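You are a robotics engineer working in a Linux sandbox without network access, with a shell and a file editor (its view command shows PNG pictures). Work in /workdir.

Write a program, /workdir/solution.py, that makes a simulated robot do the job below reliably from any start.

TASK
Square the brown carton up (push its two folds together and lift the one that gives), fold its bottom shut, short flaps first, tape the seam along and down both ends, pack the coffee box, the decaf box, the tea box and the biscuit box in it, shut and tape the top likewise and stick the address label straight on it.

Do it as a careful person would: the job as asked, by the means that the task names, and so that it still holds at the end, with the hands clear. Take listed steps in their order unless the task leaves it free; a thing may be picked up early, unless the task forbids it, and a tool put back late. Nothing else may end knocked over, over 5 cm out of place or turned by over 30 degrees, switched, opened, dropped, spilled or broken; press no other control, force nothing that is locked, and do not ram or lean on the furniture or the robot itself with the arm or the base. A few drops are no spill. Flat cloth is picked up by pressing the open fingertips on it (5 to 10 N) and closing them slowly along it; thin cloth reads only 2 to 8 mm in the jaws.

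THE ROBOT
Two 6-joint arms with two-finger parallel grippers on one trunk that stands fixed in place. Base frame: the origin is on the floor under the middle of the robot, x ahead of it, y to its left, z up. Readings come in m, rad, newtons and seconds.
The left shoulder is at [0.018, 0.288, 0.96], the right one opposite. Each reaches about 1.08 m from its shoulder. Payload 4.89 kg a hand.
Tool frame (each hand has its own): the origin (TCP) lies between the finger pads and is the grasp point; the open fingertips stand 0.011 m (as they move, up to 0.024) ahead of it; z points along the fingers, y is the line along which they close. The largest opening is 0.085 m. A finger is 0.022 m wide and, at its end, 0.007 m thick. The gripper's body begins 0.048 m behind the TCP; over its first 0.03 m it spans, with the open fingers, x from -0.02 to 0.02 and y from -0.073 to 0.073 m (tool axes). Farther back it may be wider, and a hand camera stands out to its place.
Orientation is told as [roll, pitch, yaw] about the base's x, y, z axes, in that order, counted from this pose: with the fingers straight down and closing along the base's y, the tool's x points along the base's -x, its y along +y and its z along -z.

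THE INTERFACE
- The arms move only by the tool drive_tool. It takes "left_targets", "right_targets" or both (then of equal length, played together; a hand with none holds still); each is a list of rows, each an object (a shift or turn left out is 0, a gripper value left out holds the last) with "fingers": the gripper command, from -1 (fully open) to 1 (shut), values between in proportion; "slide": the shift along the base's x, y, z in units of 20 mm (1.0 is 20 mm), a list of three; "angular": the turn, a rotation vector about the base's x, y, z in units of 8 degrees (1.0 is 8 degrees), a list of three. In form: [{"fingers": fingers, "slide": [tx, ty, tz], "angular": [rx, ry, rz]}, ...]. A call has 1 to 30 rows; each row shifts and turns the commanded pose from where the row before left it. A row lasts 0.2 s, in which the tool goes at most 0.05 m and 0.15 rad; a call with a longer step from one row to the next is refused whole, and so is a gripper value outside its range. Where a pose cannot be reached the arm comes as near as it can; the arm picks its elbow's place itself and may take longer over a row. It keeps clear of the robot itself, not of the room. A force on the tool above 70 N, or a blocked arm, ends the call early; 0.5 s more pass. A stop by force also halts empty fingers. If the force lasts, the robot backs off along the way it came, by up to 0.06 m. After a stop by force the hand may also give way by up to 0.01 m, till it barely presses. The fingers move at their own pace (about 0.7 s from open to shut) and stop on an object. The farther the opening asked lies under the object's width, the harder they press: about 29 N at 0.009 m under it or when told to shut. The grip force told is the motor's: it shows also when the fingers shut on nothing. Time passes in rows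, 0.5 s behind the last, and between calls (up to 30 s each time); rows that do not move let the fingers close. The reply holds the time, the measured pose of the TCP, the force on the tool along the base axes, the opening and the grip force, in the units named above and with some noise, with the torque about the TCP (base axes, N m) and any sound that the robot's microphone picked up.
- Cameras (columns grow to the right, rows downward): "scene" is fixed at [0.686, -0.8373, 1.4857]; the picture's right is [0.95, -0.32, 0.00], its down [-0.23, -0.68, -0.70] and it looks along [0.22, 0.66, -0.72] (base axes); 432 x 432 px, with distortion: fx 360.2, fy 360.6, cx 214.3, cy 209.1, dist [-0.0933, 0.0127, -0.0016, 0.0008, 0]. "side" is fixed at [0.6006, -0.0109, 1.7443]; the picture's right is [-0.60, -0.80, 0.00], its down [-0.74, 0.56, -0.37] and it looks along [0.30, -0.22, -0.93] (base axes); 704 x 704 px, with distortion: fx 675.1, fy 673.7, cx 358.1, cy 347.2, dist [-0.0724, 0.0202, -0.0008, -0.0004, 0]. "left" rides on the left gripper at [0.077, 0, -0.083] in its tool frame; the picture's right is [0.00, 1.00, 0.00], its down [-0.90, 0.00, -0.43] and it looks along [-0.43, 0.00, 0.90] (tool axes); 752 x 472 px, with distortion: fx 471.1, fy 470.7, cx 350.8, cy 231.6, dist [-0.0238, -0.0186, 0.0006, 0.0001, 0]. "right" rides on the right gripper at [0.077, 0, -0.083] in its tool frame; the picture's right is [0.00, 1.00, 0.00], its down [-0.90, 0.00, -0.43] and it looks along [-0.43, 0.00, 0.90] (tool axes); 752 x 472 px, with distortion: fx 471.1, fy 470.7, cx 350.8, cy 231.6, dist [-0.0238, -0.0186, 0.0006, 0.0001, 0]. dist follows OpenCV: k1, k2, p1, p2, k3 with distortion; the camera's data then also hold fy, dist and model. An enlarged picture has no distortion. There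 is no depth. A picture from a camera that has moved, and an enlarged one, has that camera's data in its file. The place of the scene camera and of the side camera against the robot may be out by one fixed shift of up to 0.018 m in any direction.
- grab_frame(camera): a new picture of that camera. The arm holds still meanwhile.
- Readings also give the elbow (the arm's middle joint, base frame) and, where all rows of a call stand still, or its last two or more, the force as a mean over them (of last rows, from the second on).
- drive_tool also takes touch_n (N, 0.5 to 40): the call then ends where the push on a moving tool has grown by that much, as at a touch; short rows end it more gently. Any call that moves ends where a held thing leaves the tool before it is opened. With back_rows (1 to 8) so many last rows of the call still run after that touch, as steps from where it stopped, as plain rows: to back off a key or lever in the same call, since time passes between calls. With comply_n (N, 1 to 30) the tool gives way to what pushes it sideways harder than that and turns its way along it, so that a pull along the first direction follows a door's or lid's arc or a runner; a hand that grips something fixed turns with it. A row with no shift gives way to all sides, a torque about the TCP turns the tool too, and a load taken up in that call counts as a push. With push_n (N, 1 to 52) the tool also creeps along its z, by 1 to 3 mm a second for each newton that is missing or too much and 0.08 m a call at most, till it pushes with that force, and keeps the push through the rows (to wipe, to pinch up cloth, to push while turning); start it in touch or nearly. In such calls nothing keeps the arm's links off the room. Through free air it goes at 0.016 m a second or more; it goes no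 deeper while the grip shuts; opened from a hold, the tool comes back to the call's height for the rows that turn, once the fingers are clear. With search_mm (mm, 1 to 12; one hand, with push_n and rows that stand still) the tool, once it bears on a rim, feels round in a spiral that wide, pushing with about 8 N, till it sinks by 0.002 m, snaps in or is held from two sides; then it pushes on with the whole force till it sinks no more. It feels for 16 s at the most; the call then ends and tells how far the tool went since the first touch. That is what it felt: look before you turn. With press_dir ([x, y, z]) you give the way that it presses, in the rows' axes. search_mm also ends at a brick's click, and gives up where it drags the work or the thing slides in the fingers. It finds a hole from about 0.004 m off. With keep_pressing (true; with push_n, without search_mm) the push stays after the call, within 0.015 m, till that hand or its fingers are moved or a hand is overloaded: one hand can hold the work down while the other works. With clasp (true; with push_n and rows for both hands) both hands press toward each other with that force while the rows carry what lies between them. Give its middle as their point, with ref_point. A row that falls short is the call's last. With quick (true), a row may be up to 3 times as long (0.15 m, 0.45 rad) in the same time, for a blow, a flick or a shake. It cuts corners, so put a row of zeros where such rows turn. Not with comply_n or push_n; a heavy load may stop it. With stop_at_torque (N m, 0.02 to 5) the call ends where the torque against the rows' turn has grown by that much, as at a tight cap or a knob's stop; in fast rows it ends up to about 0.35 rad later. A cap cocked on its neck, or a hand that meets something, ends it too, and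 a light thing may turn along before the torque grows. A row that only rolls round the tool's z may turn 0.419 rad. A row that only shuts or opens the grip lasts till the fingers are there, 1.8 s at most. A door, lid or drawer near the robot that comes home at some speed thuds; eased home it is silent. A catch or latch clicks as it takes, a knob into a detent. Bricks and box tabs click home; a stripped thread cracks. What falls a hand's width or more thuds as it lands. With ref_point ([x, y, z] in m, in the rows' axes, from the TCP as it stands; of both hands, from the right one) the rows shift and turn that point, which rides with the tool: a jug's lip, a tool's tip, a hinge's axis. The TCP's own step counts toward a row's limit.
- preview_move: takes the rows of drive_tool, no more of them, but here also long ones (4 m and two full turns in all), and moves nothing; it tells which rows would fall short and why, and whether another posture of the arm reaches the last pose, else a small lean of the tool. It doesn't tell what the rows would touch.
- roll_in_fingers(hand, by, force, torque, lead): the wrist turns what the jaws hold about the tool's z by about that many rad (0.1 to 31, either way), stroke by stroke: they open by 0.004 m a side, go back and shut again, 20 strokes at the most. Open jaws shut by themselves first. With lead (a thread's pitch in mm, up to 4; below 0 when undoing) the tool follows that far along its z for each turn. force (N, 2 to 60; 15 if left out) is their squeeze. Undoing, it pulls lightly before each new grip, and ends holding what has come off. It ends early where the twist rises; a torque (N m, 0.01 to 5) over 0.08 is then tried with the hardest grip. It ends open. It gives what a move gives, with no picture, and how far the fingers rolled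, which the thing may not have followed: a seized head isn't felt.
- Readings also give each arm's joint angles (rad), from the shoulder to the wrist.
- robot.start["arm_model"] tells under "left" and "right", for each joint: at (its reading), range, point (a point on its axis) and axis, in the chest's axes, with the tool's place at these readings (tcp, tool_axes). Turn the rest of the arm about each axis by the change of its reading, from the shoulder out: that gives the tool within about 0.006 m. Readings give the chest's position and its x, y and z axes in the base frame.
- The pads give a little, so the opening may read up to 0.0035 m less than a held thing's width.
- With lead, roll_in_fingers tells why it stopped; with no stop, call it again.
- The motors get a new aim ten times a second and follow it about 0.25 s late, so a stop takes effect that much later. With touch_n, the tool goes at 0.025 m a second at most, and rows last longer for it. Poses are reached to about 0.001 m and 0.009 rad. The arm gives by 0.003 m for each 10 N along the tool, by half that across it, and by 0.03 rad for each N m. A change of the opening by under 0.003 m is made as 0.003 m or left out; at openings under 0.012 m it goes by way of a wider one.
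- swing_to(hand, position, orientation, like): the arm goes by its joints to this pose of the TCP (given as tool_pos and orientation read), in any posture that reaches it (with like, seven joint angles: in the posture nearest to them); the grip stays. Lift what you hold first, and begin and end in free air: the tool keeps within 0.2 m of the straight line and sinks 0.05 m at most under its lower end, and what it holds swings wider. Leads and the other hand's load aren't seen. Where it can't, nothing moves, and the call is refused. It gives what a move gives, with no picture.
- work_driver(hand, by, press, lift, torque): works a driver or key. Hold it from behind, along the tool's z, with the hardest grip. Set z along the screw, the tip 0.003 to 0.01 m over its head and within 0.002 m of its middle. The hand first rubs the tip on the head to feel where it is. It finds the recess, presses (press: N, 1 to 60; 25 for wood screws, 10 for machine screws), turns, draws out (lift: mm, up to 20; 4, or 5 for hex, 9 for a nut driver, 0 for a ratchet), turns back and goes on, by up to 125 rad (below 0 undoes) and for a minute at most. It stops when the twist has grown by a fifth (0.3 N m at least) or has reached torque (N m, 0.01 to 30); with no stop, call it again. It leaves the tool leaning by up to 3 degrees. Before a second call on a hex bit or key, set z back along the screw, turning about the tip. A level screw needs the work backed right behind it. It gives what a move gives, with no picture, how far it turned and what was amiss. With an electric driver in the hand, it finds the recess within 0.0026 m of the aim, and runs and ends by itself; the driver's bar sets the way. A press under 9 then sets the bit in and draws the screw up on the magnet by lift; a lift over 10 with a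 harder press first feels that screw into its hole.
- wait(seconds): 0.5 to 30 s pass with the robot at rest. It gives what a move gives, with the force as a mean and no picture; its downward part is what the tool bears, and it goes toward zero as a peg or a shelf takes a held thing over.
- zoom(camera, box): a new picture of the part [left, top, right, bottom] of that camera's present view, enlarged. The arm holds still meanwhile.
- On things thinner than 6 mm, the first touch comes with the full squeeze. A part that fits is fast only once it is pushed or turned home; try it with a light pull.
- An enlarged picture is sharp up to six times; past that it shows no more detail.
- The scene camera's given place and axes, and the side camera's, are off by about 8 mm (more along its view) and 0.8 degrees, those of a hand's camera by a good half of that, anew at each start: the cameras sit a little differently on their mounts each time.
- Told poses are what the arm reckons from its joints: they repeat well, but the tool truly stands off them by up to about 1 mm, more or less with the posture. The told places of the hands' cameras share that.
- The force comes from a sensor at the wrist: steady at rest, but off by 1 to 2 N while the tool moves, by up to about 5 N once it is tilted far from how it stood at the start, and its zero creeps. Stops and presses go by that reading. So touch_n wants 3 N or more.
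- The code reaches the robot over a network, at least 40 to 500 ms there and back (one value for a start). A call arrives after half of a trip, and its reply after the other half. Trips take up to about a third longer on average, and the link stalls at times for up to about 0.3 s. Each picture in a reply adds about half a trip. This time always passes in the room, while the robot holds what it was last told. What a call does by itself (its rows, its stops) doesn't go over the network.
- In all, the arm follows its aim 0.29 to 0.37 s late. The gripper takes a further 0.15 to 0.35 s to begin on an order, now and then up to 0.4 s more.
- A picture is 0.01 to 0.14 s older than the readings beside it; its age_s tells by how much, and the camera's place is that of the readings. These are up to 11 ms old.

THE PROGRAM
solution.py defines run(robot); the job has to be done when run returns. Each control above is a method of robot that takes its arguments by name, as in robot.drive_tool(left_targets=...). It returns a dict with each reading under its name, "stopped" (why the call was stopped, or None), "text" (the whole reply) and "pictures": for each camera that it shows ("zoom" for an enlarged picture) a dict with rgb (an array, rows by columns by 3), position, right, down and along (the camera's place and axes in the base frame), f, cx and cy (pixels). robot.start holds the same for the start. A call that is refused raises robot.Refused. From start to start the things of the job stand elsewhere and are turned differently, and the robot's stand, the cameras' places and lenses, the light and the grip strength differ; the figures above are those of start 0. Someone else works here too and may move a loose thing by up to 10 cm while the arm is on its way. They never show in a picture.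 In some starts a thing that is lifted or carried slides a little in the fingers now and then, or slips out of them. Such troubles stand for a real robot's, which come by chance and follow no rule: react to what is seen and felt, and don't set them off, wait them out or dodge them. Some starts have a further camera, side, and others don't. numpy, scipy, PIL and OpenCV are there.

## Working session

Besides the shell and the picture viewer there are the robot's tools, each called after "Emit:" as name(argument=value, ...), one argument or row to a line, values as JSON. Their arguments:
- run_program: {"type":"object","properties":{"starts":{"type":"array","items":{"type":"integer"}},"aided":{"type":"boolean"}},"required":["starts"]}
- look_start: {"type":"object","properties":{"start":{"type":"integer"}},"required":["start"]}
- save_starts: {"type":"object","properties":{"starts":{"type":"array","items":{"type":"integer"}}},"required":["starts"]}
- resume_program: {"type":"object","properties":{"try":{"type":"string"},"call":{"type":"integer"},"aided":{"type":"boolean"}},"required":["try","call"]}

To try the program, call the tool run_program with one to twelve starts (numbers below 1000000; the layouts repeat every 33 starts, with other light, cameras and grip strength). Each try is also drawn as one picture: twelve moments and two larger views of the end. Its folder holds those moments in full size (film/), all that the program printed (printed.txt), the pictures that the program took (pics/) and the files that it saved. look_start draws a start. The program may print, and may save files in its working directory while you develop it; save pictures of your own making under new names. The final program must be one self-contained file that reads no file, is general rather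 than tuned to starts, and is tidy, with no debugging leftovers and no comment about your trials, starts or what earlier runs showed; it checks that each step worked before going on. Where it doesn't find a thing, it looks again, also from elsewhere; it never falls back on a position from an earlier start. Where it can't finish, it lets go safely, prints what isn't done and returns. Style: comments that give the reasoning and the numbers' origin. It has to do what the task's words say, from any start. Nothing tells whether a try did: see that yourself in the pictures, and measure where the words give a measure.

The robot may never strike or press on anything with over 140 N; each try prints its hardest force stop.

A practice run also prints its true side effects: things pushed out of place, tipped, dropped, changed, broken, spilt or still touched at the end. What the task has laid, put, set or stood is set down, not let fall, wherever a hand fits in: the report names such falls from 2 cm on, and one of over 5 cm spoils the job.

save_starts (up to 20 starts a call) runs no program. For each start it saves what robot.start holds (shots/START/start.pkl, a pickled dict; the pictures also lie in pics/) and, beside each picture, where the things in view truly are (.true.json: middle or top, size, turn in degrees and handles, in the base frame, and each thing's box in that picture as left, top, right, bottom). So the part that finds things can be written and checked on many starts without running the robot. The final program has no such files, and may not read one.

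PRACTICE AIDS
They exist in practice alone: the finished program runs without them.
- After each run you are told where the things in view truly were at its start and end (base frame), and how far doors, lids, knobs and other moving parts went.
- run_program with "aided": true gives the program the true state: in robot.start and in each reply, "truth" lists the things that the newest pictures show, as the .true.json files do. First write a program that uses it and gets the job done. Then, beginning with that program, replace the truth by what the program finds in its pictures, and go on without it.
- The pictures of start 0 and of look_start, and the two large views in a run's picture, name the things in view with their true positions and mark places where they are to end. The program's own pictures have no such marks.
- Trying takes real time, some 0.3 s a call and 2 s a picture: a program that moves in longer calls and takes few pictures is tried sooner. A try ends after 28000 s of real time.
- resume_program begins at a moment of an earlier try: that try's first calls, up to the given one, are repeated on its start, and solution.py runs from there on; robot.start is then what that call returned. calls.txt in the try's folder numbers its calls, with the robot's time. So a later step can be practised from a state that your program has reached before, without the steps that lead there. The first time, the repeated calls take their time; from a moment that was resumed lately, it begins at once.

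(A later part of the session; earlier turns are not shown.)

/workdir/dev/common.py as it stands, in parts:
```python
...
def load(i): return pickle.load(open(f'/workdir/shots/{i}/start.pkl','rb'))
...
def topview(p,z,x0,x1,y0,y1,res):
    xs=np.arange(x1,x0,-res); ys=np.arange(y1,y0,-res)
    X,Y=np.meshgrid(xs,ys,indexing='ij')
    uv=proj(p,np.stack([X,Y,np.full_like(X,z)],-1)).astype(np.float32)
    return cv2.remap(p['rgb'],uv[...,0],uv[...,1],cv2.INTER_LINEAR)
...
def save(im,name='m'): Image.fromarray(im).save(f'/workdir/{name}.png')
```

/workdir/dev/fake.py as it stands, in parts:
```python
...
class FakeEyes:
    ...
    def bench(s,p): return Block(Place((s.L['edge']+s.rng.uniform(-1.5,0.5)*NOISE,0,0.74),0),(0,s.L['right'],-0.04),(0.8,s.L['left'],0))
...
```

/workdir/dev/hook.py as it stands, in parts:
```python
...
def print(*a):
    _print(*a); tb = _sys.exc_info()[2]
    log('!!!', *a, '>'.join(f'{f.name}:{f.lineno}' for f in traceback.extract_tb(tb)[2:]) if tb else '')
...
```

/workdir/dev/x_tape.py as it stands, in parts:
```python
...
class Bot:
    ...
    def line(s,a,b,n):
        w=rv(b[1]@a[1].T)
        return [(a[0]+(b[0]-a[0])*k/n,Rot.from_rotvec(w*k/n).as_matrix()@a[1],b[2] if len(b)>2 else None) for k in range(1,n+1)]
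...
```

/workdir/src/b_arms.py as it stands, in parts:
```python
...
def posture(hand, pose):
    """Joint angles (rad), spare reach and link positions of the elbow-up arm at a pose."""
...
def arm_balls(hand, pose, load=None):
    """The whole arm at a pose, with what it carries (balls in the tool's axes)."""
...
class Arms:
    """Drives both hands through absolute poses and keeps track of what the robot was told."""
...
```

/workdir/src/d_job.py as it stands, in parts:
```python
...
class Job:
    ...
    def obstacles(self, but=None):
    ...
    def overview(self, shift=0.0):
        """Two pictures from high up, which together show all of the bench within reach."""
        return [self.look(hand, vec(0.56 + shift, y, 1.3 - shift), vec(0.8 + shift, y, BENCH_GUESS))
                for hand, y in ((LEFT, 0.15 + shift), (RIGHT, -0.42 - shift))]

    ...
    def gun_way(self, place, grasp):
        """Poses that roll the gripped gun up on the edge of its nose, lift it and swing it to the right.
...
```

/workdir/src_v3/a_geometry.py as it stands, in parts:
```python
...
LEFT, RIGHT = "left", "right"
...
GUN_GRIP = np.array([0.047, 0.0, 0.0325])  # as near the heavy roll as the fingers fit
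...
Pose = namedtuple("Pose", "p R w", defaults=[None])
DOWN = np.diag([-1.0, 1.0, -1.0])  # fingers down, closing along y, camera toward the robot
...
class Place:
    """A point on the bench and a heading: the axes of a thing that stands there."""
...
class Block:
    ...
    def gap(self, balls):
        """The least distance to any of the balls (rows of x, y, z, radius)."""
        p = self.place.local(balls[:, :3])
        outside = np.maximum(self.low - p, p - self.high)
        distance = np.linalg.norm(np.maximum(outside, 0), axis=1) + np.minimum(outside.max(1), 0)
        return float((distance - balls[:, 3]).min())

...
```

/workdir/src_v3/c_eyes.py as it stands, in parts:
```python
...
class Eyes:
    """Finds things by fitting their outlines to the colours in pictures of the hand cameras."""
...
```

View /workdir/runs/049_start59/pics/000_scene.png

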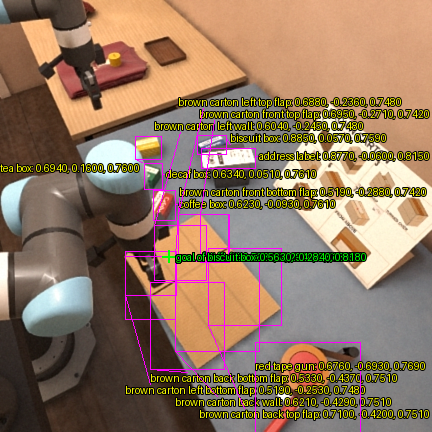

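View /workdir/runs/048_start59/film/11_368s.png

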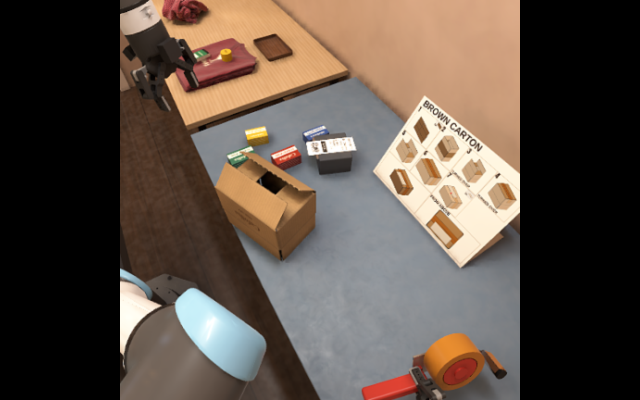

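View /workdir/runs/049_start59/pics/000_side.png

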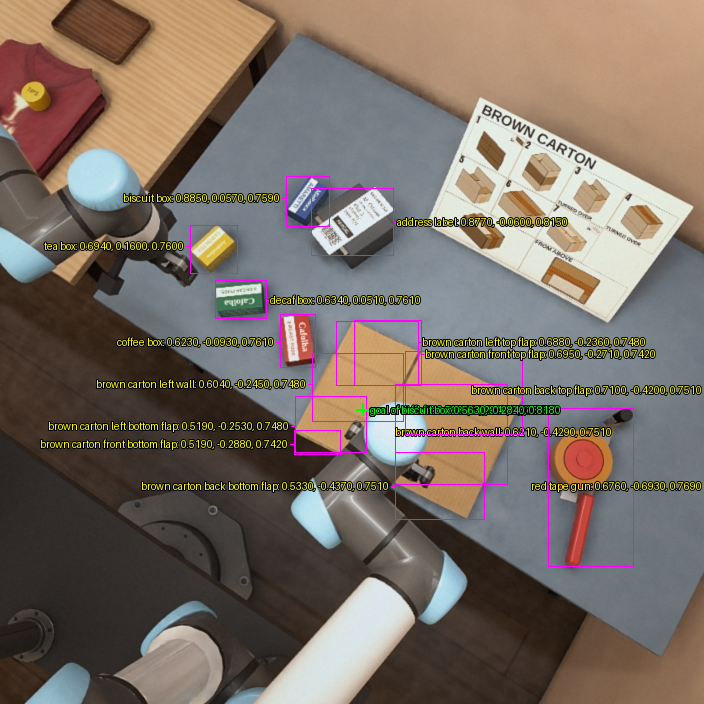

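```bash
cd /workdir && cat > dev/ld.py <<'E'
import glob,pickle,sys,types,numpy as np
src=''.join(open(f).read() for f in sorted(glob.glob('/workdir/src/[a-z]_*.py')))
sol=sys.modules['sol']=types.ModuleType('sol'); exec(compile(src,'sol','exec'),sol.__dict__)
globals().update({k:v for k,v in vars(sol).items() if not k.startswith('__')})
np.set_printoptions(precision=3,suppress=True,linewidth=200)
Place.__repr__=lambda p: f'({p.origin[0]:.3f} {p.origin[1]:.3f} {p.yaw:.1f})'
def job_at(run,call):
    T=pickle.load(open(glob.glob(f'/workdir/runs/{run}*')[0]+'/truths.pkl','rb'))
    st=pickle.loads(T[call]['job']); j=Job.__new__(Job); j.arms=Arms.__new__(Arms); j.eyes=Eyes.__new__(Eyes)
    vars(j).update(st['job']); vars(j.arms).update(st['arms']); vars(j.eyes).update(st['eyes']); return j,T[call]['truth']
E
cat > /tmp/a.py <<'E'
exec(open('/workdir/dev/ld.py').read())
j,T=job_at('048_start59',117)
print(j.bench.place,j.bench.low,j.bench.high)
g=Place((0.597,-0.733,0.74),16)
for k,p in enumerate(j.gun_way(g,Pose(GUN_GRIP,DOWN,0.0))):
    b=arm_balls(RIGHT,p); i=np.argmin(b[:,1]-b[:,3]); a=posture(RIGHT,p)
    print(k,p.p,'miny %.3f'%(b[i,1]-b[i,3]),b[i],'elbow',a.elbow,'minz %.3f'%(b[:60,2]-b[:60,3]).min())
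j,T=job_at('047_start33',377)
print(j.bench.place,j.bench.low,j.bench.high, j.gun,j.label)
p=j.arms.aim[LEFT]; a=posture(LEFT,p); print(p,a); print(a.bend-0.127*a.normal)
b=arm_balls(LEFT,p)
for o in j.obstacles(): print(o.place,o.gap(b))
L=pickle.load(open('/workdir/dev/lay2.pkl','rb'))
for i,l in L.items(): print(i,'%.3f %.3f %.3f'%(l['edge'],l['left'],l['right']),l['gun'])
E
python3 /tmp/a.py
```

```text
(0.484 0.000 0.0) [ 0.    -0.816 -0.04 ] [0.8   0.316 0.   ]
0 [ 0.642 -0.72   0.772] miny -0.822 [ 0.484 -0.756  1.014  0.066] elbow [ 0.266 -0.587  1.293] minz 0.787
1 [ 0.643 -0.723  0.776] miny -0.842 [ 0.491 -0.776  1.025  0.066] elbow [ 0.266 -0.594  1.289] minz 0.793
2 [ 0.644 -0.726  0.78 ] miny -0.862 [ 0.497 -0.796  1.033  0.066] elbow [ 0.267 -0.602  1.284] minz 0.798
3 [ 0.645 -0.73   0.783] miny -0.884 [ 0.505 -0.818  1.039  0.066] elbow [ 0.27  -0.612  1.276] minz 0.803
4 [ 0.646 -0.733  0.786] miny -0.905 [ 0.512 -0.839  1.043  0.066] elbow [ 0.274 -0.623  1.267] minz 0.807
5 [ 0.647 -0.737  0.788] miny -0.927 [ 0.52  -0.861  1.045  0.066] elbow [ 0.279 -0.635  1.255] minz 0.810
6 [ 0.648 -0.741  0.79 ] miny -0.950 [ 0.529 -0.884  1.045  0.066] elbow [ 0.285 -0.647  1.241] minz 0.813
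7 [ 0.65  -0.746  0.792] miny -0.972 [ 0.537 -0.906  1.043  0.066] elbow [ 0.291 -0.66   1.224] minz 0.815
8 [ 0.651 -0.75   0.793] miny -0.994 [ 0.546 -0.928  1.038  0.066] elbow [ 0.298 -0.674  1.205] minz 0.812
9 [ 0.652 -0.755  0.794] miny -1.016 [ 0.555 -0.95   1.032  0.066] elbow [ 0.305 -0.688  1.182] minz 0.807
10 [ 0.653 -0.759  0.795] miny -1.037 [ 0.564 -0.971  1.023  0.066] elbow [ 0.313 -0.701  1.155] minz 0.802
11 [ 0.655 -0.764  0.795] miny -1.058 [ 0.574 -0.992  1.013  0.066] elbow [ 0.32  -0.715  1.123] minz 0.796
12 [ 0.655 -0.764  0.812] miny -1.063 [ 0.552 -0.997  1.025  0.066] elbow [ 0.307 -0.715  1.143] minz 0.812
13 [ 0.655 -0.764  0.829] miny -1.065 [ 0.529 -0.999  1.038  0.066] elbow [ 0.292 -0.713  1.163] minz 0.828
14 [ 0.655 -0.764  0.847] miny -1.064 [ 0.505 -0.998  1.05   0.066] elbow [ 0.278 -0.709  1.184] minz 0.843
15 [ 0.655 -0.764  0.864] miny -1.060 [ 0.48  -0.994  1.061  0.066] elbow [ 0.262 -0.702  1.206] minz 0.859
16 [ 0.655 -0.764  0.881] miny -1.053 [ 0.455 -0.987  1.072  0.066] elbow [ 0.247 -0.694  1.227] minz 0.874
17 [ 0.655 -0.764  0.898] miny -1.043 [ 0.431 -0.977  1.082  0.066] elbow [ 0.231 -0.683  1.247] minz 0.890
18 [ 0.655 -0.764  0.916] miny -1.030 [ 0.406 -0.964  1.092  0.066] elbow [ 0.215 -0.67   1.268] minz 0.904
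19 [ 0.655 -0.764  0.933] miny -1.013 [ 0.382 -0.947  1.099  0.066] elbow [ 0.199 -0.654  1.287] minz 0.904
20 [ 0.655 -0.764  0.95 ] miny -0.992 [ 0.358 -0.926  1.105  0.066] elbow [ 0.184 -0.637  1.304] minz 0.904
21 [ 0.655 -0.764  0.967] miny -0.973 [ 0.494 -0.927  1.048  0.046] elbow [ 0.17  -0.618  1.32 ] minz 0.904
22 [ 0.655 -0.764  0.985] miny -0.956 [ 0.477 -0.91   1.062  0.046] elbow [ 0.157 -0.6    1.333] minz 0.904
(0.632 0.000 0.0) [ 0.    -0.864 -0.04 ] [0.8   0.316 0.   ] (0.794 -0.636 357.5) (1.010 -0.134 -5.5)
Pose(p=array([ 0.677, -0.211,  0.911]), R=array([[ 0.951,  0.027,  0.308],
       [ 0.309, -0.083, -0.947],
       [-0.   ,  0.996, -0.087]]), w=0.0) Posture(q=array([ 0.438,  1.165,  1.258,  3.866,  0.756, -1.664]), slack=0.1561248420227399, elbow=array([0.414, 0.254, 1.128]), bend=array([0.591, 0.024, 0.833]), wrist=array([0.603, 0.018, 0.932]), normal=array([-0.424, -0.906,  0.   ]))
[0.645 0.139 0.833]
(0.632 0.000 0.0) 0.02700266239956234
(0.734 -0.265 18.0) 0.007858214276404856
(1.010 -0.134 -5.5) 0.209419403034257
(0.794 -0.636 357.5) 0.40786880053923036
(0.794 -0.636 357.5) 0.38088262176584253
(0.794 -0.636 357.5) 0.49624347476964403
(0.632 0.000 0.0) 0.28430462443195814
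0 0.640 0.295 -0.955 (0.76, -0.62, 0)
1 0.480 0.465 -0.785 (np.float64(0.6300000000000001), np.float64(-0.542033500837521), 0)
2 0.575 0.410 -0.840 (np.float64(0.7768642172523963), np.float64(-0.622811501597444), 0)
3 0.485 0.370 -0.880 (0.6040171645239546, -0.5798439460214216, 3.0)
4 0.600 0.340 -0.910 (0.7034633616432816, -0.6207439908659921, -2.0)
5 0.530 0.446 -0.804 (np.float64(0.7480520965692503), np.float64(-0.45243710292249073), 0)
6 0.630 0.485 -0.765 (np.float64(0.7641487532244197), np.float64(-0.5376509028374892), 0)
7 0.580 0.320 -0.930 (0.7224229287034469, -0.6897826478826476, 20.0)
8 0.595 0.385 -0.865 (np.float64(0.7450000000000001), -0.5798173037694868, 0)
9 0.585 0.425 -0.825 (np.float64(0.7642983333333334), np.float64(-0.5405383333333336), 0)
10 0.535 0.420 -0.830 (np.float64(0.7082689352360044), np.float64(-0.5760175631174536), 0)
11 0.580 0.325 -0.925 (0.73, -0.6586220387585748, 0)
12 0.595 0.510 -0.740 (np.float64(0.7640826771653544), np.float64(-0.4508169291338584), 0)
13 0.635 0.370 -0.880 (np.float64(0.8323096026490067), np.float64(-0.5875430463576159), 0)
14 0.580 0.375 -0.875 (np.float64(0.6829685430463577), np.float64(-0.6213675496688742), 0)
15 0.595 0.350 -0.900 (np.float64(0.7185067567567568), np.float64(-0.6205), 0)
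16 0.530 0.426 -0.824 (np.float64(0.7463446414803393), np.float64(-0.5839969159599077), 0)
17 0.635 0.455 -0.795 (0.785, -0.5340777548588926, 0)
18 0.530 0.465 -0.785 (0.6619168272288474, -0.5157071747399705, -16.0)
19 0.635 0.440 -0.810 (0.7723648979902025, -0.5718910123242321, 10.0)
20 0.585 0.510 -0.740 (np.float64(0.7077222222222223), np.float64(-0.5144841269841272), 0)
21 0.640 0.440 -0.810 (np.float64(0.7900000000000001), -0.5572859471092728, 0)
22 0.560 0.474 -0.776 (0.7100000000000001, np.float64(-0.46523310810810825), 0)
23 0.580 0.350 -0.900 (0.7003648979902025, -0.6388910123242321, 10.0)
24 0.505 0.400 -0.850 (np.float64(0.6900000000000001), np.float64(-0.5730423236514524), 0)
25 0.580 0.370 -0.880 (np.float64(0.7097438297872342), np.float64(-0.609249361702128), 0)
26 0.490 0.400 -0.850 (np.float64(0.5835417721518988), np.float64(-0.7034919831223629), 0)
27 0.525 0.480 -0.770 (0.6670339766757243, -0.5274477493905861, 17.0)
28 0.595 0.485 -0.765 (np.float64(0.7334081287044878), np.float64(-0.5348331922099916), 0)
29 0.685 0.310 -0.940 (np.float64(0.8725115511551156), np.float64(-0.6713498349834985), 0)
30 0.525 0.440 -0.810 (np.float64(0.7300000000000001), np.float64(-0.5649187056037888), 0)
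31 0.545 0.490 -0.760 (0.7452864476063007, -0.5026280193051524, 6.0)
32 0.635 0.310 -0.940 (np.float64(0.8341861042183624), np.float64(-0.6337088502894956), 0)
```

```bash
cd /workdir && cat dev/common.py | head -70; ls shots/26 shots/26/pics; cat > /tmp/a.py <<'E'
exec(open('/workdir/dev/ld.py').read())
T=pickle.load(open('/workdir/runs/047_start33/truths.pkl','rb'))
for k in sorted(T)[-14:]:
    t=T[k]['truth'].get('tea box'); print(k,t and t['centre'])
E
python3 /tmp/a.py
```

```text
import pickle, json, numpy as np, cv2, glob, os
from PIL import Image
def load(i): return pickle.load(open(f'/workdir/shots/{i}/start.pkl','rb'))
def truth(i):
    out={}
    for f in glob.glob(f'/workdir/shots/{i}/pics/*.true.json'):
        for th in json.load(open(f))['things']:
            out[th['name']]=th
    return out
def K(p): return np.array([[p['f'],0,p['cx']],[0,p.get('fy',p['f']),p['cy']],[0,0,1.]])
def Rm(p): return np.array([p['right'],p['down'],p['along']],float)
def proj(p,P):
    P=np.asarray(P,float); sh=P.shape[:-1]
    c=(P.reshape(-1,3)-np.asarray(p['position']))@Rm(p).T
    x=c[:,0]/c[:,2]; y=c[:,1]/c[:,2]
    if 'dist' in p:
        k1,k2,p1,p2,k3=p['dist']; r2=x*x+y*y
        g=1+k1*r2+k2*r2**2+k3*r2**3
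        x,y=x*g+2*p1*x*y+p2*(r2+2*x*x), y*g+p1*(r2+2*y*y)+2*p2*x*y
    return np.stack([p['f']*x+p['cx'],p.get('fy',p['f'])*y+p['cy']],-1).reshape(sh+(2,))
def ray(p,uv):
    uv=np.asarray(uv,float).reshape(-1,1,2)
    n=cv2.undistortPoints(uv,K(p),np.asarray(p.get('dist',np.zeros(5)),float)).reshape(-1,2)
    d=np.c_[n,np.ones(len(n))]@Rm(p)
    return d/np.linalg.norm(d,axis=1,keepdims=True)
def onz(p,uv,z):
    d=ray(p,uv); o=np.asarray(p['position'])
    return o+d*((z-o[2])/d[:,2:3])
def topview(p,z,x0,x1,y0,y1,res):
    xs=np.arange(x1,x0,-res); ys=np.arange(y1,y0,-res)
    X,Y=np.meshgrid(xs,ys,indexing='ij')
    uv=proj(p,np.stack([X,Y,np.full_like(X,z)],-1)).astype(np.float32)
    return cv2.remap(p['rgb'],uv[...,0],uv[...,1],cv2.INTER_LINEAR)
def loadpic(path):
    p=json.load(open(path.replace('.png','.json')))
    p['rgb']=np.array(Image.open(path).convert('RGB'))
    return p
def planeview(p,O,ex,ey,x0,x1,y0,y1,res,grid=0.01):
    """picture resampled on plane O+x*ex+y*ey; x right, y up"""
    xs=np.arange(x0,x1,res); ys=np.arange(y1,y0,-res)
    Xg,Yg=np.meshgrid(xs,ys)
    P=np.asarray(O)+Xg[...,None]*np.asarray(ex)+Yg[...,None]*np.asarray(ey)
    uv=proj(p,P).astype(np.float32)
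    im=cv2.remap(p['rgb'],uv[...,0],uv[...,1],cv2.INTER_CUBIC)
    if grid:
        o=im.copy()
        for x in np.arange(np.ceil(x0/grid)*grid,x1,grid):
            u=int(round((x-x0)/res)); cv2.line(o,(u,0),(u,im.shape[0]),(0,255,255),1)
            cv2.putText(im,f'{x*1000:.0f}',(u+2,12),0,0.38,(255,255,0),1)
        for y in np.arange(np.ceil(y0/grid)*grid,y1,grid):
            v=int(round((y1-y)/res)); cv2.line(o,(0,v),(im.shape[1],v),(0,255,255),1)
            cv2.putText(im,f'{y*1000:.0f}',(2,v-2),0,0.38,(255,255,0),1)
        im=cv2.addWeighted(im,0.75,o,0.25,0)
    return im
def run(n): return glob.glob(f'/workdir/runs/{n}*')[0]
def save(im,name='m'): Image.fromarray(im).save(f'/workdir/{name}.png')
shots/26:
pics
start.pkl

shots/26/pics:
000_left.json
000_left.png
000_left.true.json
000_right.json
000_right.png
000_right.true.json
000_scene.json
000_scene.png
000_scene.true.json
000_side.json
000_side.png
000_side.true.json
292 [0.707, 0.126, 0.76]
294 [0.707, 0.126, 0.76]
296 [0.707, 0.126, 0.76]
303 [0.707, 0.126, 0.76]
346 [0.707, 0.126, 0.76]
348 [0.707, 0.126, 0.76]
350 [0.707, 0.126, 0.76]
352 [0.707, 0.126, 0.76]
354 [0.707, 0.126, 0.76]
363 [0.707, 0.126, 0.76]
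365 [0.707, 0.126, 0.76]
368 [0.707, 0.126, 0.76]
377 [0.708, 0.126, 0.759]
395 [0.707, 0.126, 0.76]
```

```bash
cd /workdir && cat > /tmp/a.py <<'E'
import sys; sys.path.insert(0,'dev')
from common import *
ims=[]
for i in range(33):
    s=load(i); P=s['pictures']
    if 'side' not in P: print(i,'no side'); continue
    im=topview(P['side'],0.74,0.2,1.35,-1.35,-0.5,0.004).copy()
    for y in (-0.8,-0.9,-1.0,-1.1):
        u=int((-0.5-y)/0.004); cv2.line(im,(u,0),(u,20),(0,255,255),1)
    cv2.putText(im,str(i),(5,280),0,0.7,(0,255,0),2); ims.append(im)
while len(ims)%8: ims.append(ims[0]*0)
save(np.vstack([np.hstack(ims[k:k+8]) for k in range(0,len(ims),8)]))
E
python3 /tmp/a.py
```

```text
(no output)
```

View /workdir/m.png

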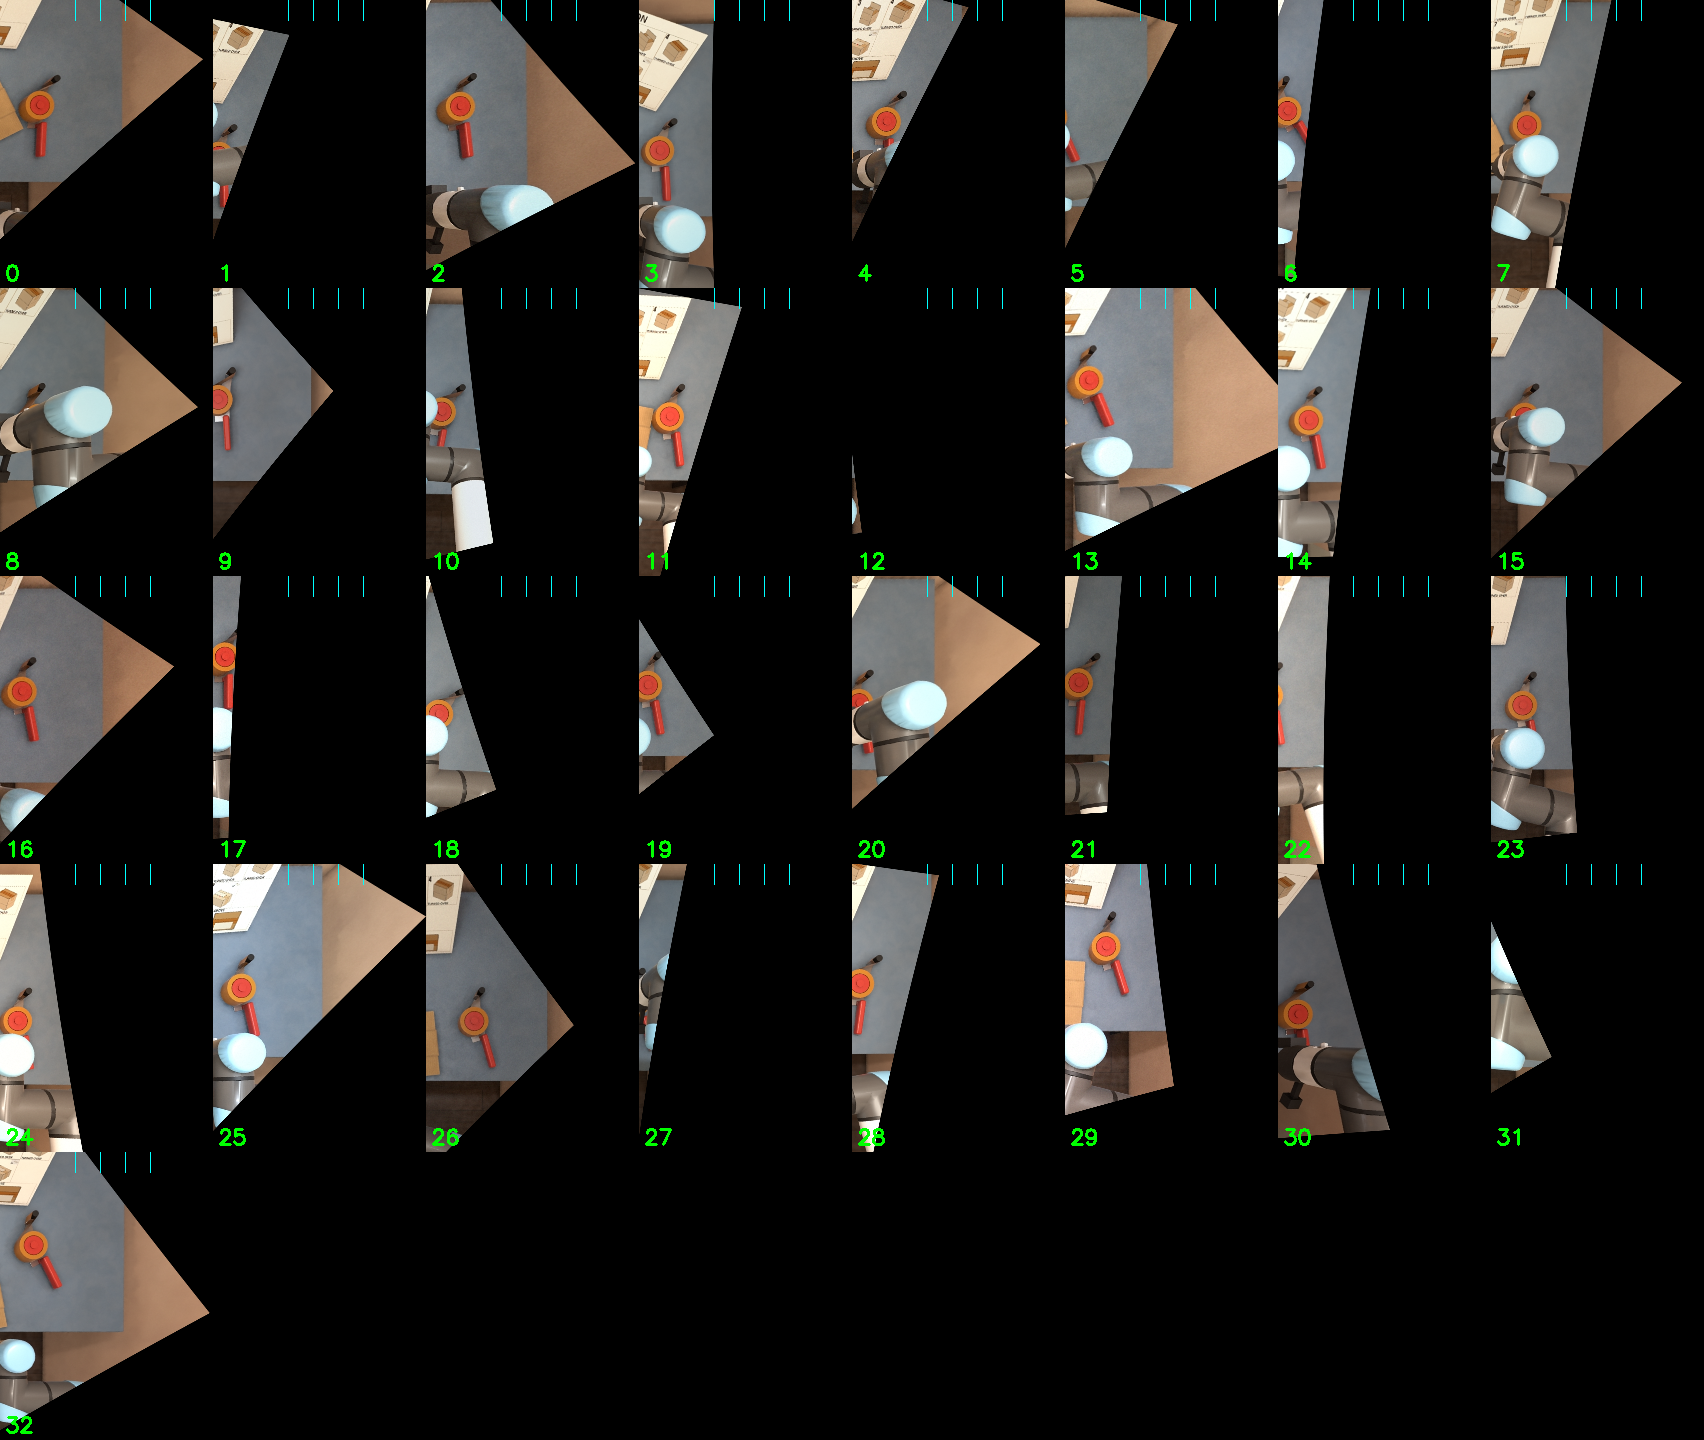

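```bash
cd /workdir && for r in 048_start41 048_start65 048_start46; do echo "## $r"; grep -n -B3 -A1 "has lost what" runs/$r/log.txt | cut -c1-200; done; cat dev/fake.py
```

```text
## 048_start41
127-[107] t295 seal>take_gun:1558 R[751 -677 773]e[0 -1 0]F[-0 1 0]w50.0
128-[108] t297 take>grip:333 R[751 -677 773]e[0 -1 0]F[-0 1 0]w21.8
129-[109] t303 seal>take_gun:1561 R[755 -673 986]e[0 -1 1]F[-6 1 -2]w0.0T[14 -55 -64] >> stopped in row 23 (right hand): the held thing left the tool
130:!!! Could not shut and tape the bottom: the right hand has lost what it carried. <lambda>:1789>seal:1677>take_gun:1561>follow:310>_send:411
131-[110] t306 recover>let_go:1802 R[738 -690 1144]e[-0 -0 -0]F[-6 2 -2]w0.0
## 048_start65
203-[171] t470 lay_tape>drive:1609 L[774 -7 939]e[1 1 9]F[-0 1 17]w0.0 R[716 -89 1173]e[-0 -1 -0]F[2 2 -4]w22.1T[1 18 -13] >> heard: snap
204-[172] t471 seal>lay_tape:1659 L[773 -8 970]e[0 -0 -0]F[1 -0 -3]w0.0
205-[173] t478 put_gun_ba>travel:932 R[910 -549 984]e[-0 -1 -1]F[3 2 0]w0.0T[-19 20 10] >> heard: thud; stopped in row 30 (right hand): the held thing left the tool
206:!!! Could not shut and tape the bottom: the right hand has lost what it carried. <lambda>:1789>seal:1680>put_gun_back:1568>travel:932>follow:310>_send:411
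207-[174] t481 recover>let_go:1802 L[780 12 1132]e[-0 -0 -0]F[0 1 -2]w0.0
--
444-[381] t1020 take>grip:333 R[903 -644 772]e[-0 1 -0]F[0 0 0]w22.1
445-[382] t1026 seal>take_gun:1561 R[911 -547 986]e[-0 1 2]F[2 1 -0]w24.4T[-7 11 9]
446-[383] t1026 lay_tape>travel:932 R[912 -546 984]e[116 -249 6]F[2 1 0]w0.0T[-14 12 4] >> heard: thud; stopped in row 1 (right hand): the held thing left the tool;
447:!!! Could not shut and tape the top: the right hand has lost what it carried. <lambda>:1792>seal:1678>lay_tape:1617>travel:932>follow:310>_send:411
448-[384] t1030 recover>let_go:1802 R[895 -564 1143]e[-0 -0 -0]F[2 2 -1]w0.0
## 048_start46
234-[201] t590 pack>take_box:1103 L[690 231 780]e[0 -0 1]F[0 0 -0]w76.1
235-[202] t591 take>grip:333 L[690 231 781]e[0 -0 1]F[-0 0 0]w55.7
236-[203] t594 pack>take_box:1112 L[690 231 840]e[0 -0 1]F[0 -0 -1]w52.1T[1 1 -3] >> stopped in row 6 (left hand): the held thing left the tool; 
237:!!! Could not pack the boxes: the left hand has lost what it carried. pack:1256>take_box:1112>follow:310>_send:411
238-[204] t597 recover>let_go:1802 L[690 231 1015]e[0 0 -1]F[0 0 -1]w52.1
--
416-[350] t1035 lay_tape>drive:1609 L[775 -24 865]e[0 1 9]F[-4 -0 22]w0.0 R[711 -103 1100]e[-1 1 0]F[-2 0 -5]w22.1T[12 3 -8] >> heard: snap
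417-[351] t1037 seal>lay_tape:1659 L[775 -24 896]e[0 0 1]F[0 -2 -0]w0.0
418-[352] t1042 put_gun_ba>travel:932 R[900 -410 980]e[-0 148 -4]F[-2 0 1]w0.0T[-8 -3 -10] >> heard: thud; stopped in row 21 (right hand): the held thing left the tool
419:!!! Could not shut and tape the top: the right hand has lost what it carried. <lambda>:1792>seal:1680>put_gun_back:1568>travel:932>follow:310>_send:411
420-[353] t1045 recover>let_go:1802 L[784 -5 1058]e[0 -0 -1]F[-0 -2 -0]w0.0
"""Kinematics-only stand-in: runs the whole job on the 33 layouts, checks reach and arm gaps."""
import sys,glob,pickle,traceback,time; sys.path.insert(0,'/workdir/dev')
import common
src=''.join(open(f).read() for f in sorted(glob.glob('/workdir/src/[a-d]_*.py')))
exec(compile(src,'src','exec'))
LAY=pickle.load(open('/workdir/dev/lay2.pkl','rb'))
import os
NOISE=float(os.environ.get('NOISE',0)); TILT=float(os.environ.get('TILT',0))
class FakeEyes:
    def __init__(s,robot): s.job=None; s.height=0.74
    def picture(s,*a): return None
    def bench(s,p): return Block(Place((s.L['edge']+s.rng.uniform(-1.5,0.5)*NOISE,0,0.74),0),(0,s.L['right'],-0.04),(0.8,s.L['left'],0))
    def find(s,name,p,area,parts=None):
        if parts is not None and parts[0][:,2].min()>0.005: return Place((0,0,0.74),0),0.0
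        if area.high[0]<0.5: return Place((*area.place.origin[:2],0.74),area.place.yaw or (s.L[name][2] if name in('gun','label') else 0)),0.9
        l=s.L['flat' if name=='carton' else name]; return Place((*(np.array(l[:2])+s.rng.uniform(-1,1,2)*NOISE),0.74),l[2]),0.9
    def carton(s,p,edge,guess,shapes):
        if len(shapes)==5: return guess,shapes[s.job.state]
        return guess,shapes[0]
    def gun_grasp(s,p,pose): return Pose(GUN_GRIP,rot(Y,-TILT)@DOWN,0.0)
    def label(s,p,guess,parts): return guess
    def __getattr__(s,n): return lambda *a,**k: True
class FakeArms(Arms):
    def __init__(s,robot):
        super().__init__(robot); s.worst={}; s.stage=''; s.calls=0; s.rows=0; s.w={}
    def pose(s,h): return s.aim[h] if hasattr(s,'aim') else super().pose(h)
    def force(s,h): return np.zeros(3)
    def opening(s,h):
        if not hasattr(s,'aim'): return OPEN
        w=s.aim[h].w
        return 0.022 if w==0 else w+0.003
    def note(s,k,v):
        if v<dict(slack=0.003,joint=-0.01,arms=0.035).get(k,0.003):
            st=[f for f in traceback.extract_stack() if f.filename=='src' and f.name not in('follow','go','travel','shift','both','drive','above','look','press','dab')][-1]
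            k=k+'@'+st.name[:12]
            if v<s.worst.get(k,(9,))[0]: s.worst[k]=(v,st.lineno)
    def _send(s,batch,touch):
        s.heard.add('rip'); s.calls+=1; s.rows+=len(batch)
        for row in batch:
            s.aim.update(row); B={h:arm_balls(h,s.aim[h],s.load[h]) for h in HANDS}
            for h in row:
                k=posture(h,row[h]); s.note('slack',k.slack); s.note('joint',min((k.q-JOINT_LOW).min(),(JOINT_HIGH-k.q).min()))
                if s.job.bench:
                    n=len(hand_balls(row[h].w))+(0 if s.load[h] is None else len(s.load[h]))
                    s.note('arm-obst',min(b.gap(B[h][:-n]) for b in s.job.obstacles()))
                    o=[centred_block(s.job.label,0.1,0.11,LABEL_HEIGHT)]+(gun_blocks(s.job.gun)[1:] if s.job.gun else [])
                    s.note('hand-fixed',min(b.gap(B[h][-n:]) for b in o))
            if s.job.carried and s.job.carried.name=='gun' and s.aim[RIGHT].p[2]>0.85: s.level=max(getattr(s,'level',0),-s.aim[RIGHT].R[2,2])
            s.note("arms",ball_gap(arm_balls(LEFT,s.aim[LEFT]),arm_balls(RIGHT,s.aim[RIGHT]))); s.note("loads",ball_gap(B[LEFT],B[RIGHT]))
    def feel(s,hand,expected,way,within=0.012,force=4):
        s.go(hand,moved(expected,-way*within),step=0.02); s.go(hand,expected); return 0.0
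    def bear(s,hand,pose,way,force,zero,give=GIVE,tries=5):
        s.go(hand,moved(pose,-way*force*GIVE*0.7)); s.pressing[hand]=s.aim[hand]; return 0.0
class Rb: pass
Eyes=FakeEyes; Arms=FakeArms
def one(i):
    r=Rb(); r.start=common.load(i); t=time.time()
    job=Job(r); job.eyes.L=LAY[i]; job.arms.job=job; moves=[]
    for f in ('move_box','drag_box','slide_aside'):
        def wrapf(f,g=getattr(job,f)): return lambda *a:(moves.append(f[0]+(a[0][0] if a else '')),g(*a))[1]
        setattr(job,f,wrapf(f))
    msg='ok'; job.eyes.job=job; job.eyes.rng=np.random.default_rng(i+int(os.environ.get('SEED',0))); job.state=0
    def after(f,st):
        g=getattr(job,f)
        def h(*a):
            r=g(*a); job.state=st(a); return r
        setattr(job,f,h)
    after('fold_long_flap',lambda a:3); after('lay_tape',lambda a:4); after('tip_over',lambda a:0)
    ru=job.gun_way
    def rolled(*a):
        r=ru(*a); g='g%.0f'%wrap(np.degrees(np.arctan2(-r[11].R[1,0],-r[11].R[0,0]))-a[0].yaw) if len(r)>12 else 'gLEVEL'
        if g not in moves: moves.append(g)
        return r
    job.gun_way=rolled
    job.search_box=lambda name,p:Box(Place((*p[:2],0.74),job.boxes[name].place.yaw),BOXES[name])
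    try:
        for name,step in job.steps(): step()
    except Trouble as e: msg=f'{name}: {e} '+'>'.join(f.name for f in traceback.extract_tb(e.__traceback__)[1:])
    OK={'arms@fold_short_f':0.008,'arms@fold_long_fl':-0.012,'arms@fold':0.018,'hand-fixed@take_gun':-0.004,'hand-fixed@grip':-0.004,'arms@stick_label':0.028}
    w={k:v for k,v in job.arms.worst.items() if v[0]<OK.get(k,9)}
    return f"{i} e={LAY[i]['edge']:.2f} y0={job.spot.origin[1] if job.spot else 0:.2f} {','.join(moves)} lv={getattr(job.arms,'level',0):.2f} n={job.arms.calls} {time.time()-t:.0f}s "+' '.join(f"{k}:{v[1]}={v[0]*1000:.0f}" for k,v in w.items())+' | '+msg
if __name__=='__main__':
    from multiprocessing import Pool
    ids=[int(a) for a in sys.argv[1:]] or range(33)
    with Pool(2) as p:
        for o in p.imap(one,ids): print(o,flush=True)
```

```bash
cd /workdir && sed -n 418,450p runs/048_start46/log.txt | cut -c1-160; ls runs/048_start46/pics | tail -32 | tr '\n' ' '; cat dev/mont.py
```

```text
[352] t1042 put_gun_ba>travel:932 R[900 -410 980]e[-0 148 -4]F[-2 0 1]w0.0T[-8 -3 -10] >> heard: thud; stopped in row 21 (right hand): the held thing left the t
!!! Could not shut and tape the top: the right hand has lost what it carried. <lambda>:1792>seal:1680>put_gun_back:1568>travel:932>follow:310>_send:411
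[353] t1045 recover>let_go:1802 L[784 -5 1058]e[0 -0 -1]F[-0 -2 -0]w0.0
[354] t1049 recover>let_go:1802 R[883 -424 1141]e[0 -0 -1]F[-2 -0 0]w0.0
[355] t1056 let_go>rest:937 L[480 420 1149]e[-0 -0 -1]F[-0 0 -0]w0.0
[356] t1060 let_go>rest:937 R[480 -420 1149]e[0 -1 -1]F[-0 -0 -0]w0.0
[357] t1064 look>travel:932 R[838 -410 1107]e[-0 0 -0]F[0 0 0]w84.7
[358] PIC right recover>look:956
   find gun (1.108 -0.630 307.0) ? -1.0 
[359] t1069 look>travel:932 L[633 150 1214]e[-0 -0 -0]F[-0 0 -1]w85.2
[360] PIC left overview>look:956
[361] t1072 look>travel:932 R[634 -420 1212]e[0 -0 -1]F[0 -0 -1]w84.7
[362] PIC right overview>look:956
   find gun (1.220 -0.479 8.0) ? 0.6 
[363] t1078 look>travel:932 R[1005 -462 1027]e[-0 0 -0]F[-1 1 0]w84.7
[364] PIC right take_gun>look:956
   find gun (1.208 -0.473 7.1) err 10,-86,-57.9 0.33 
[365] t1080 look>travel:932 L[633 150 1214]e[-0 -0 -0]F[-0 0 -0]w85.2
[366] PIC left overview>look:956
[367] t1085 look>travel:932 R[633 -420 1213]e[-1 -0 -1]F[0 -0 -0]w84.7
[368] PIC right overview>look:956
   find gun (1.215 -0.478 14.0) err 17,-91,-51.0 0.63 
!!! Could not recover: the tape gun is out of reach. take_gun:1555
[369] t1089 let_go>rest:937 L[480 419 1150]e[-1 -1 -0]F[-0 -0 -0]w85.2
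[370] t1092 let_go>rest:937 R[480 -420 1149]e[-0 -0 -1]F[-0 0 -0]w84.7
[371] t1097 look>travel:932 R[998 -456 1027]e[-1 -0 -0]F[-1 1 0]w84.7
[372] PIC right take_gun>look:956
   find gun (1.206 -0.475 6.0) err 8,-87,-59.0 0.34 
[373] t1101 look>travel:932 L[634 149 1213]e[-0 -1 -1]F[-0 0 -1]w85.2
[374] PIC left overview>look:956
[375] t1106 look>travel:932 R[634 -420 1213]e[0 -0 -0]F[0 -0 -0]w84.7
[376] PIC right overview>look:956
   find gun (1.218 -0.478 11.0) err 20,-91,-54.0 0.63 
418_right.json 418_right.png 420_left.json 420_left.png 422_right.json 422_right.png 426_right.json 426_right.png 428_left.json 428_left.png 430_right.json 430_right.png 435_right.json 435_right.png 437_left.json 437_left.png 439_right.json 439_right.png 441_left.json 441_left.png 443_right.json 443_right.png 445_left.json 445_left.png 447_right.json 447_right.png 449_left.json 449_left.png 458_right.json 458_right.png 477_right.json 477_right.png import sys,glob,cv2,numpy as np,os
# usage: mont.py run cols cell [filter...]  -> /workdir/m.png
run=sys.argv[1]
if run=='last': run=sorted(glob.glob('/workdir/runs/*'),key=os.path.getmtime)[-1]
elif not os.path.isdir(run): run=glob.glob(f'/workdir/runs/{run}*')[0]
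cols=int(sys.argv[2]); cell=int(sys.argv[3]); flt=sys.argv[4:]
fs=[f for f in sorted(glob.glob(run+'/pics/*.png')) if not os.path.basename(f).startswith('000')]
if flt==['film']: fs=sorted(glob.glob(run+'/film/*.png'))
elif flt:
    def ok(f):
        b=os.path.basename(f); n=int(b.split('_')[0])
        for x in flt:
            if '-' in x:
                a,c=x.split('-')
                if int(a)<=n<=int(c): return True
            elif x.isdigit():
                if int(x)==n: return True
            elif x in b: return True
        return False
    fs=[f for f in fs if ok(f)]
ims=[cv2.imread(f) for f in fs]
ch=int(cell*max(i.shape[0]/i.shape[1] for i in ims))
out=[]
for f,im in zip(fs,ims):
    k=min(cell/im.shape[1],ch/im.shape[0]); im=cv2.resize(im,None,fx=k,fy=k,interpolation=cv2.INTER_AREA if k<1 else cv2.INTER_CUBIC)
    c=np.zeros((ch,cell,3),np.uint8); c[:im.shape[0],:im.shape[1]]=im[:ch,:cell]
    cv2.putText(c,os.path.basename(f)[:-4],(4,16),0,0.55,(0,255,255),2); out.append(c)
while len(out)%cols: out.append(out[0]*0)
cv2.imwrite('/workdir/m.png',np.vstack([np.hstack(out[i:i+cols]) for i in range(0,len(out),cols)]))
print(run,len(fs))
```

```bash
cd /workdir && ls runs/048_start46/pics | grep png | tail -26 | tr '\n' ' '; python3 dev/mont.py 048_start46 2 752 405-422
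```

```text
320_left.png 323_left.png 325_right.png 353_left.png 355_right.png 357_right.png 364_left.png 412_right.png 414_left.png 416_right.png 418_right.png 420_left.png 422_right.png 426_right.png 428_left.png 430_right.png 435_right.png 437_left.png 439_right.png 441_left.png 443_right.png 445_left.png 447_right.png 449_left.png 458_right.png 477_right.png /workdir/runs/048_start46 6
```

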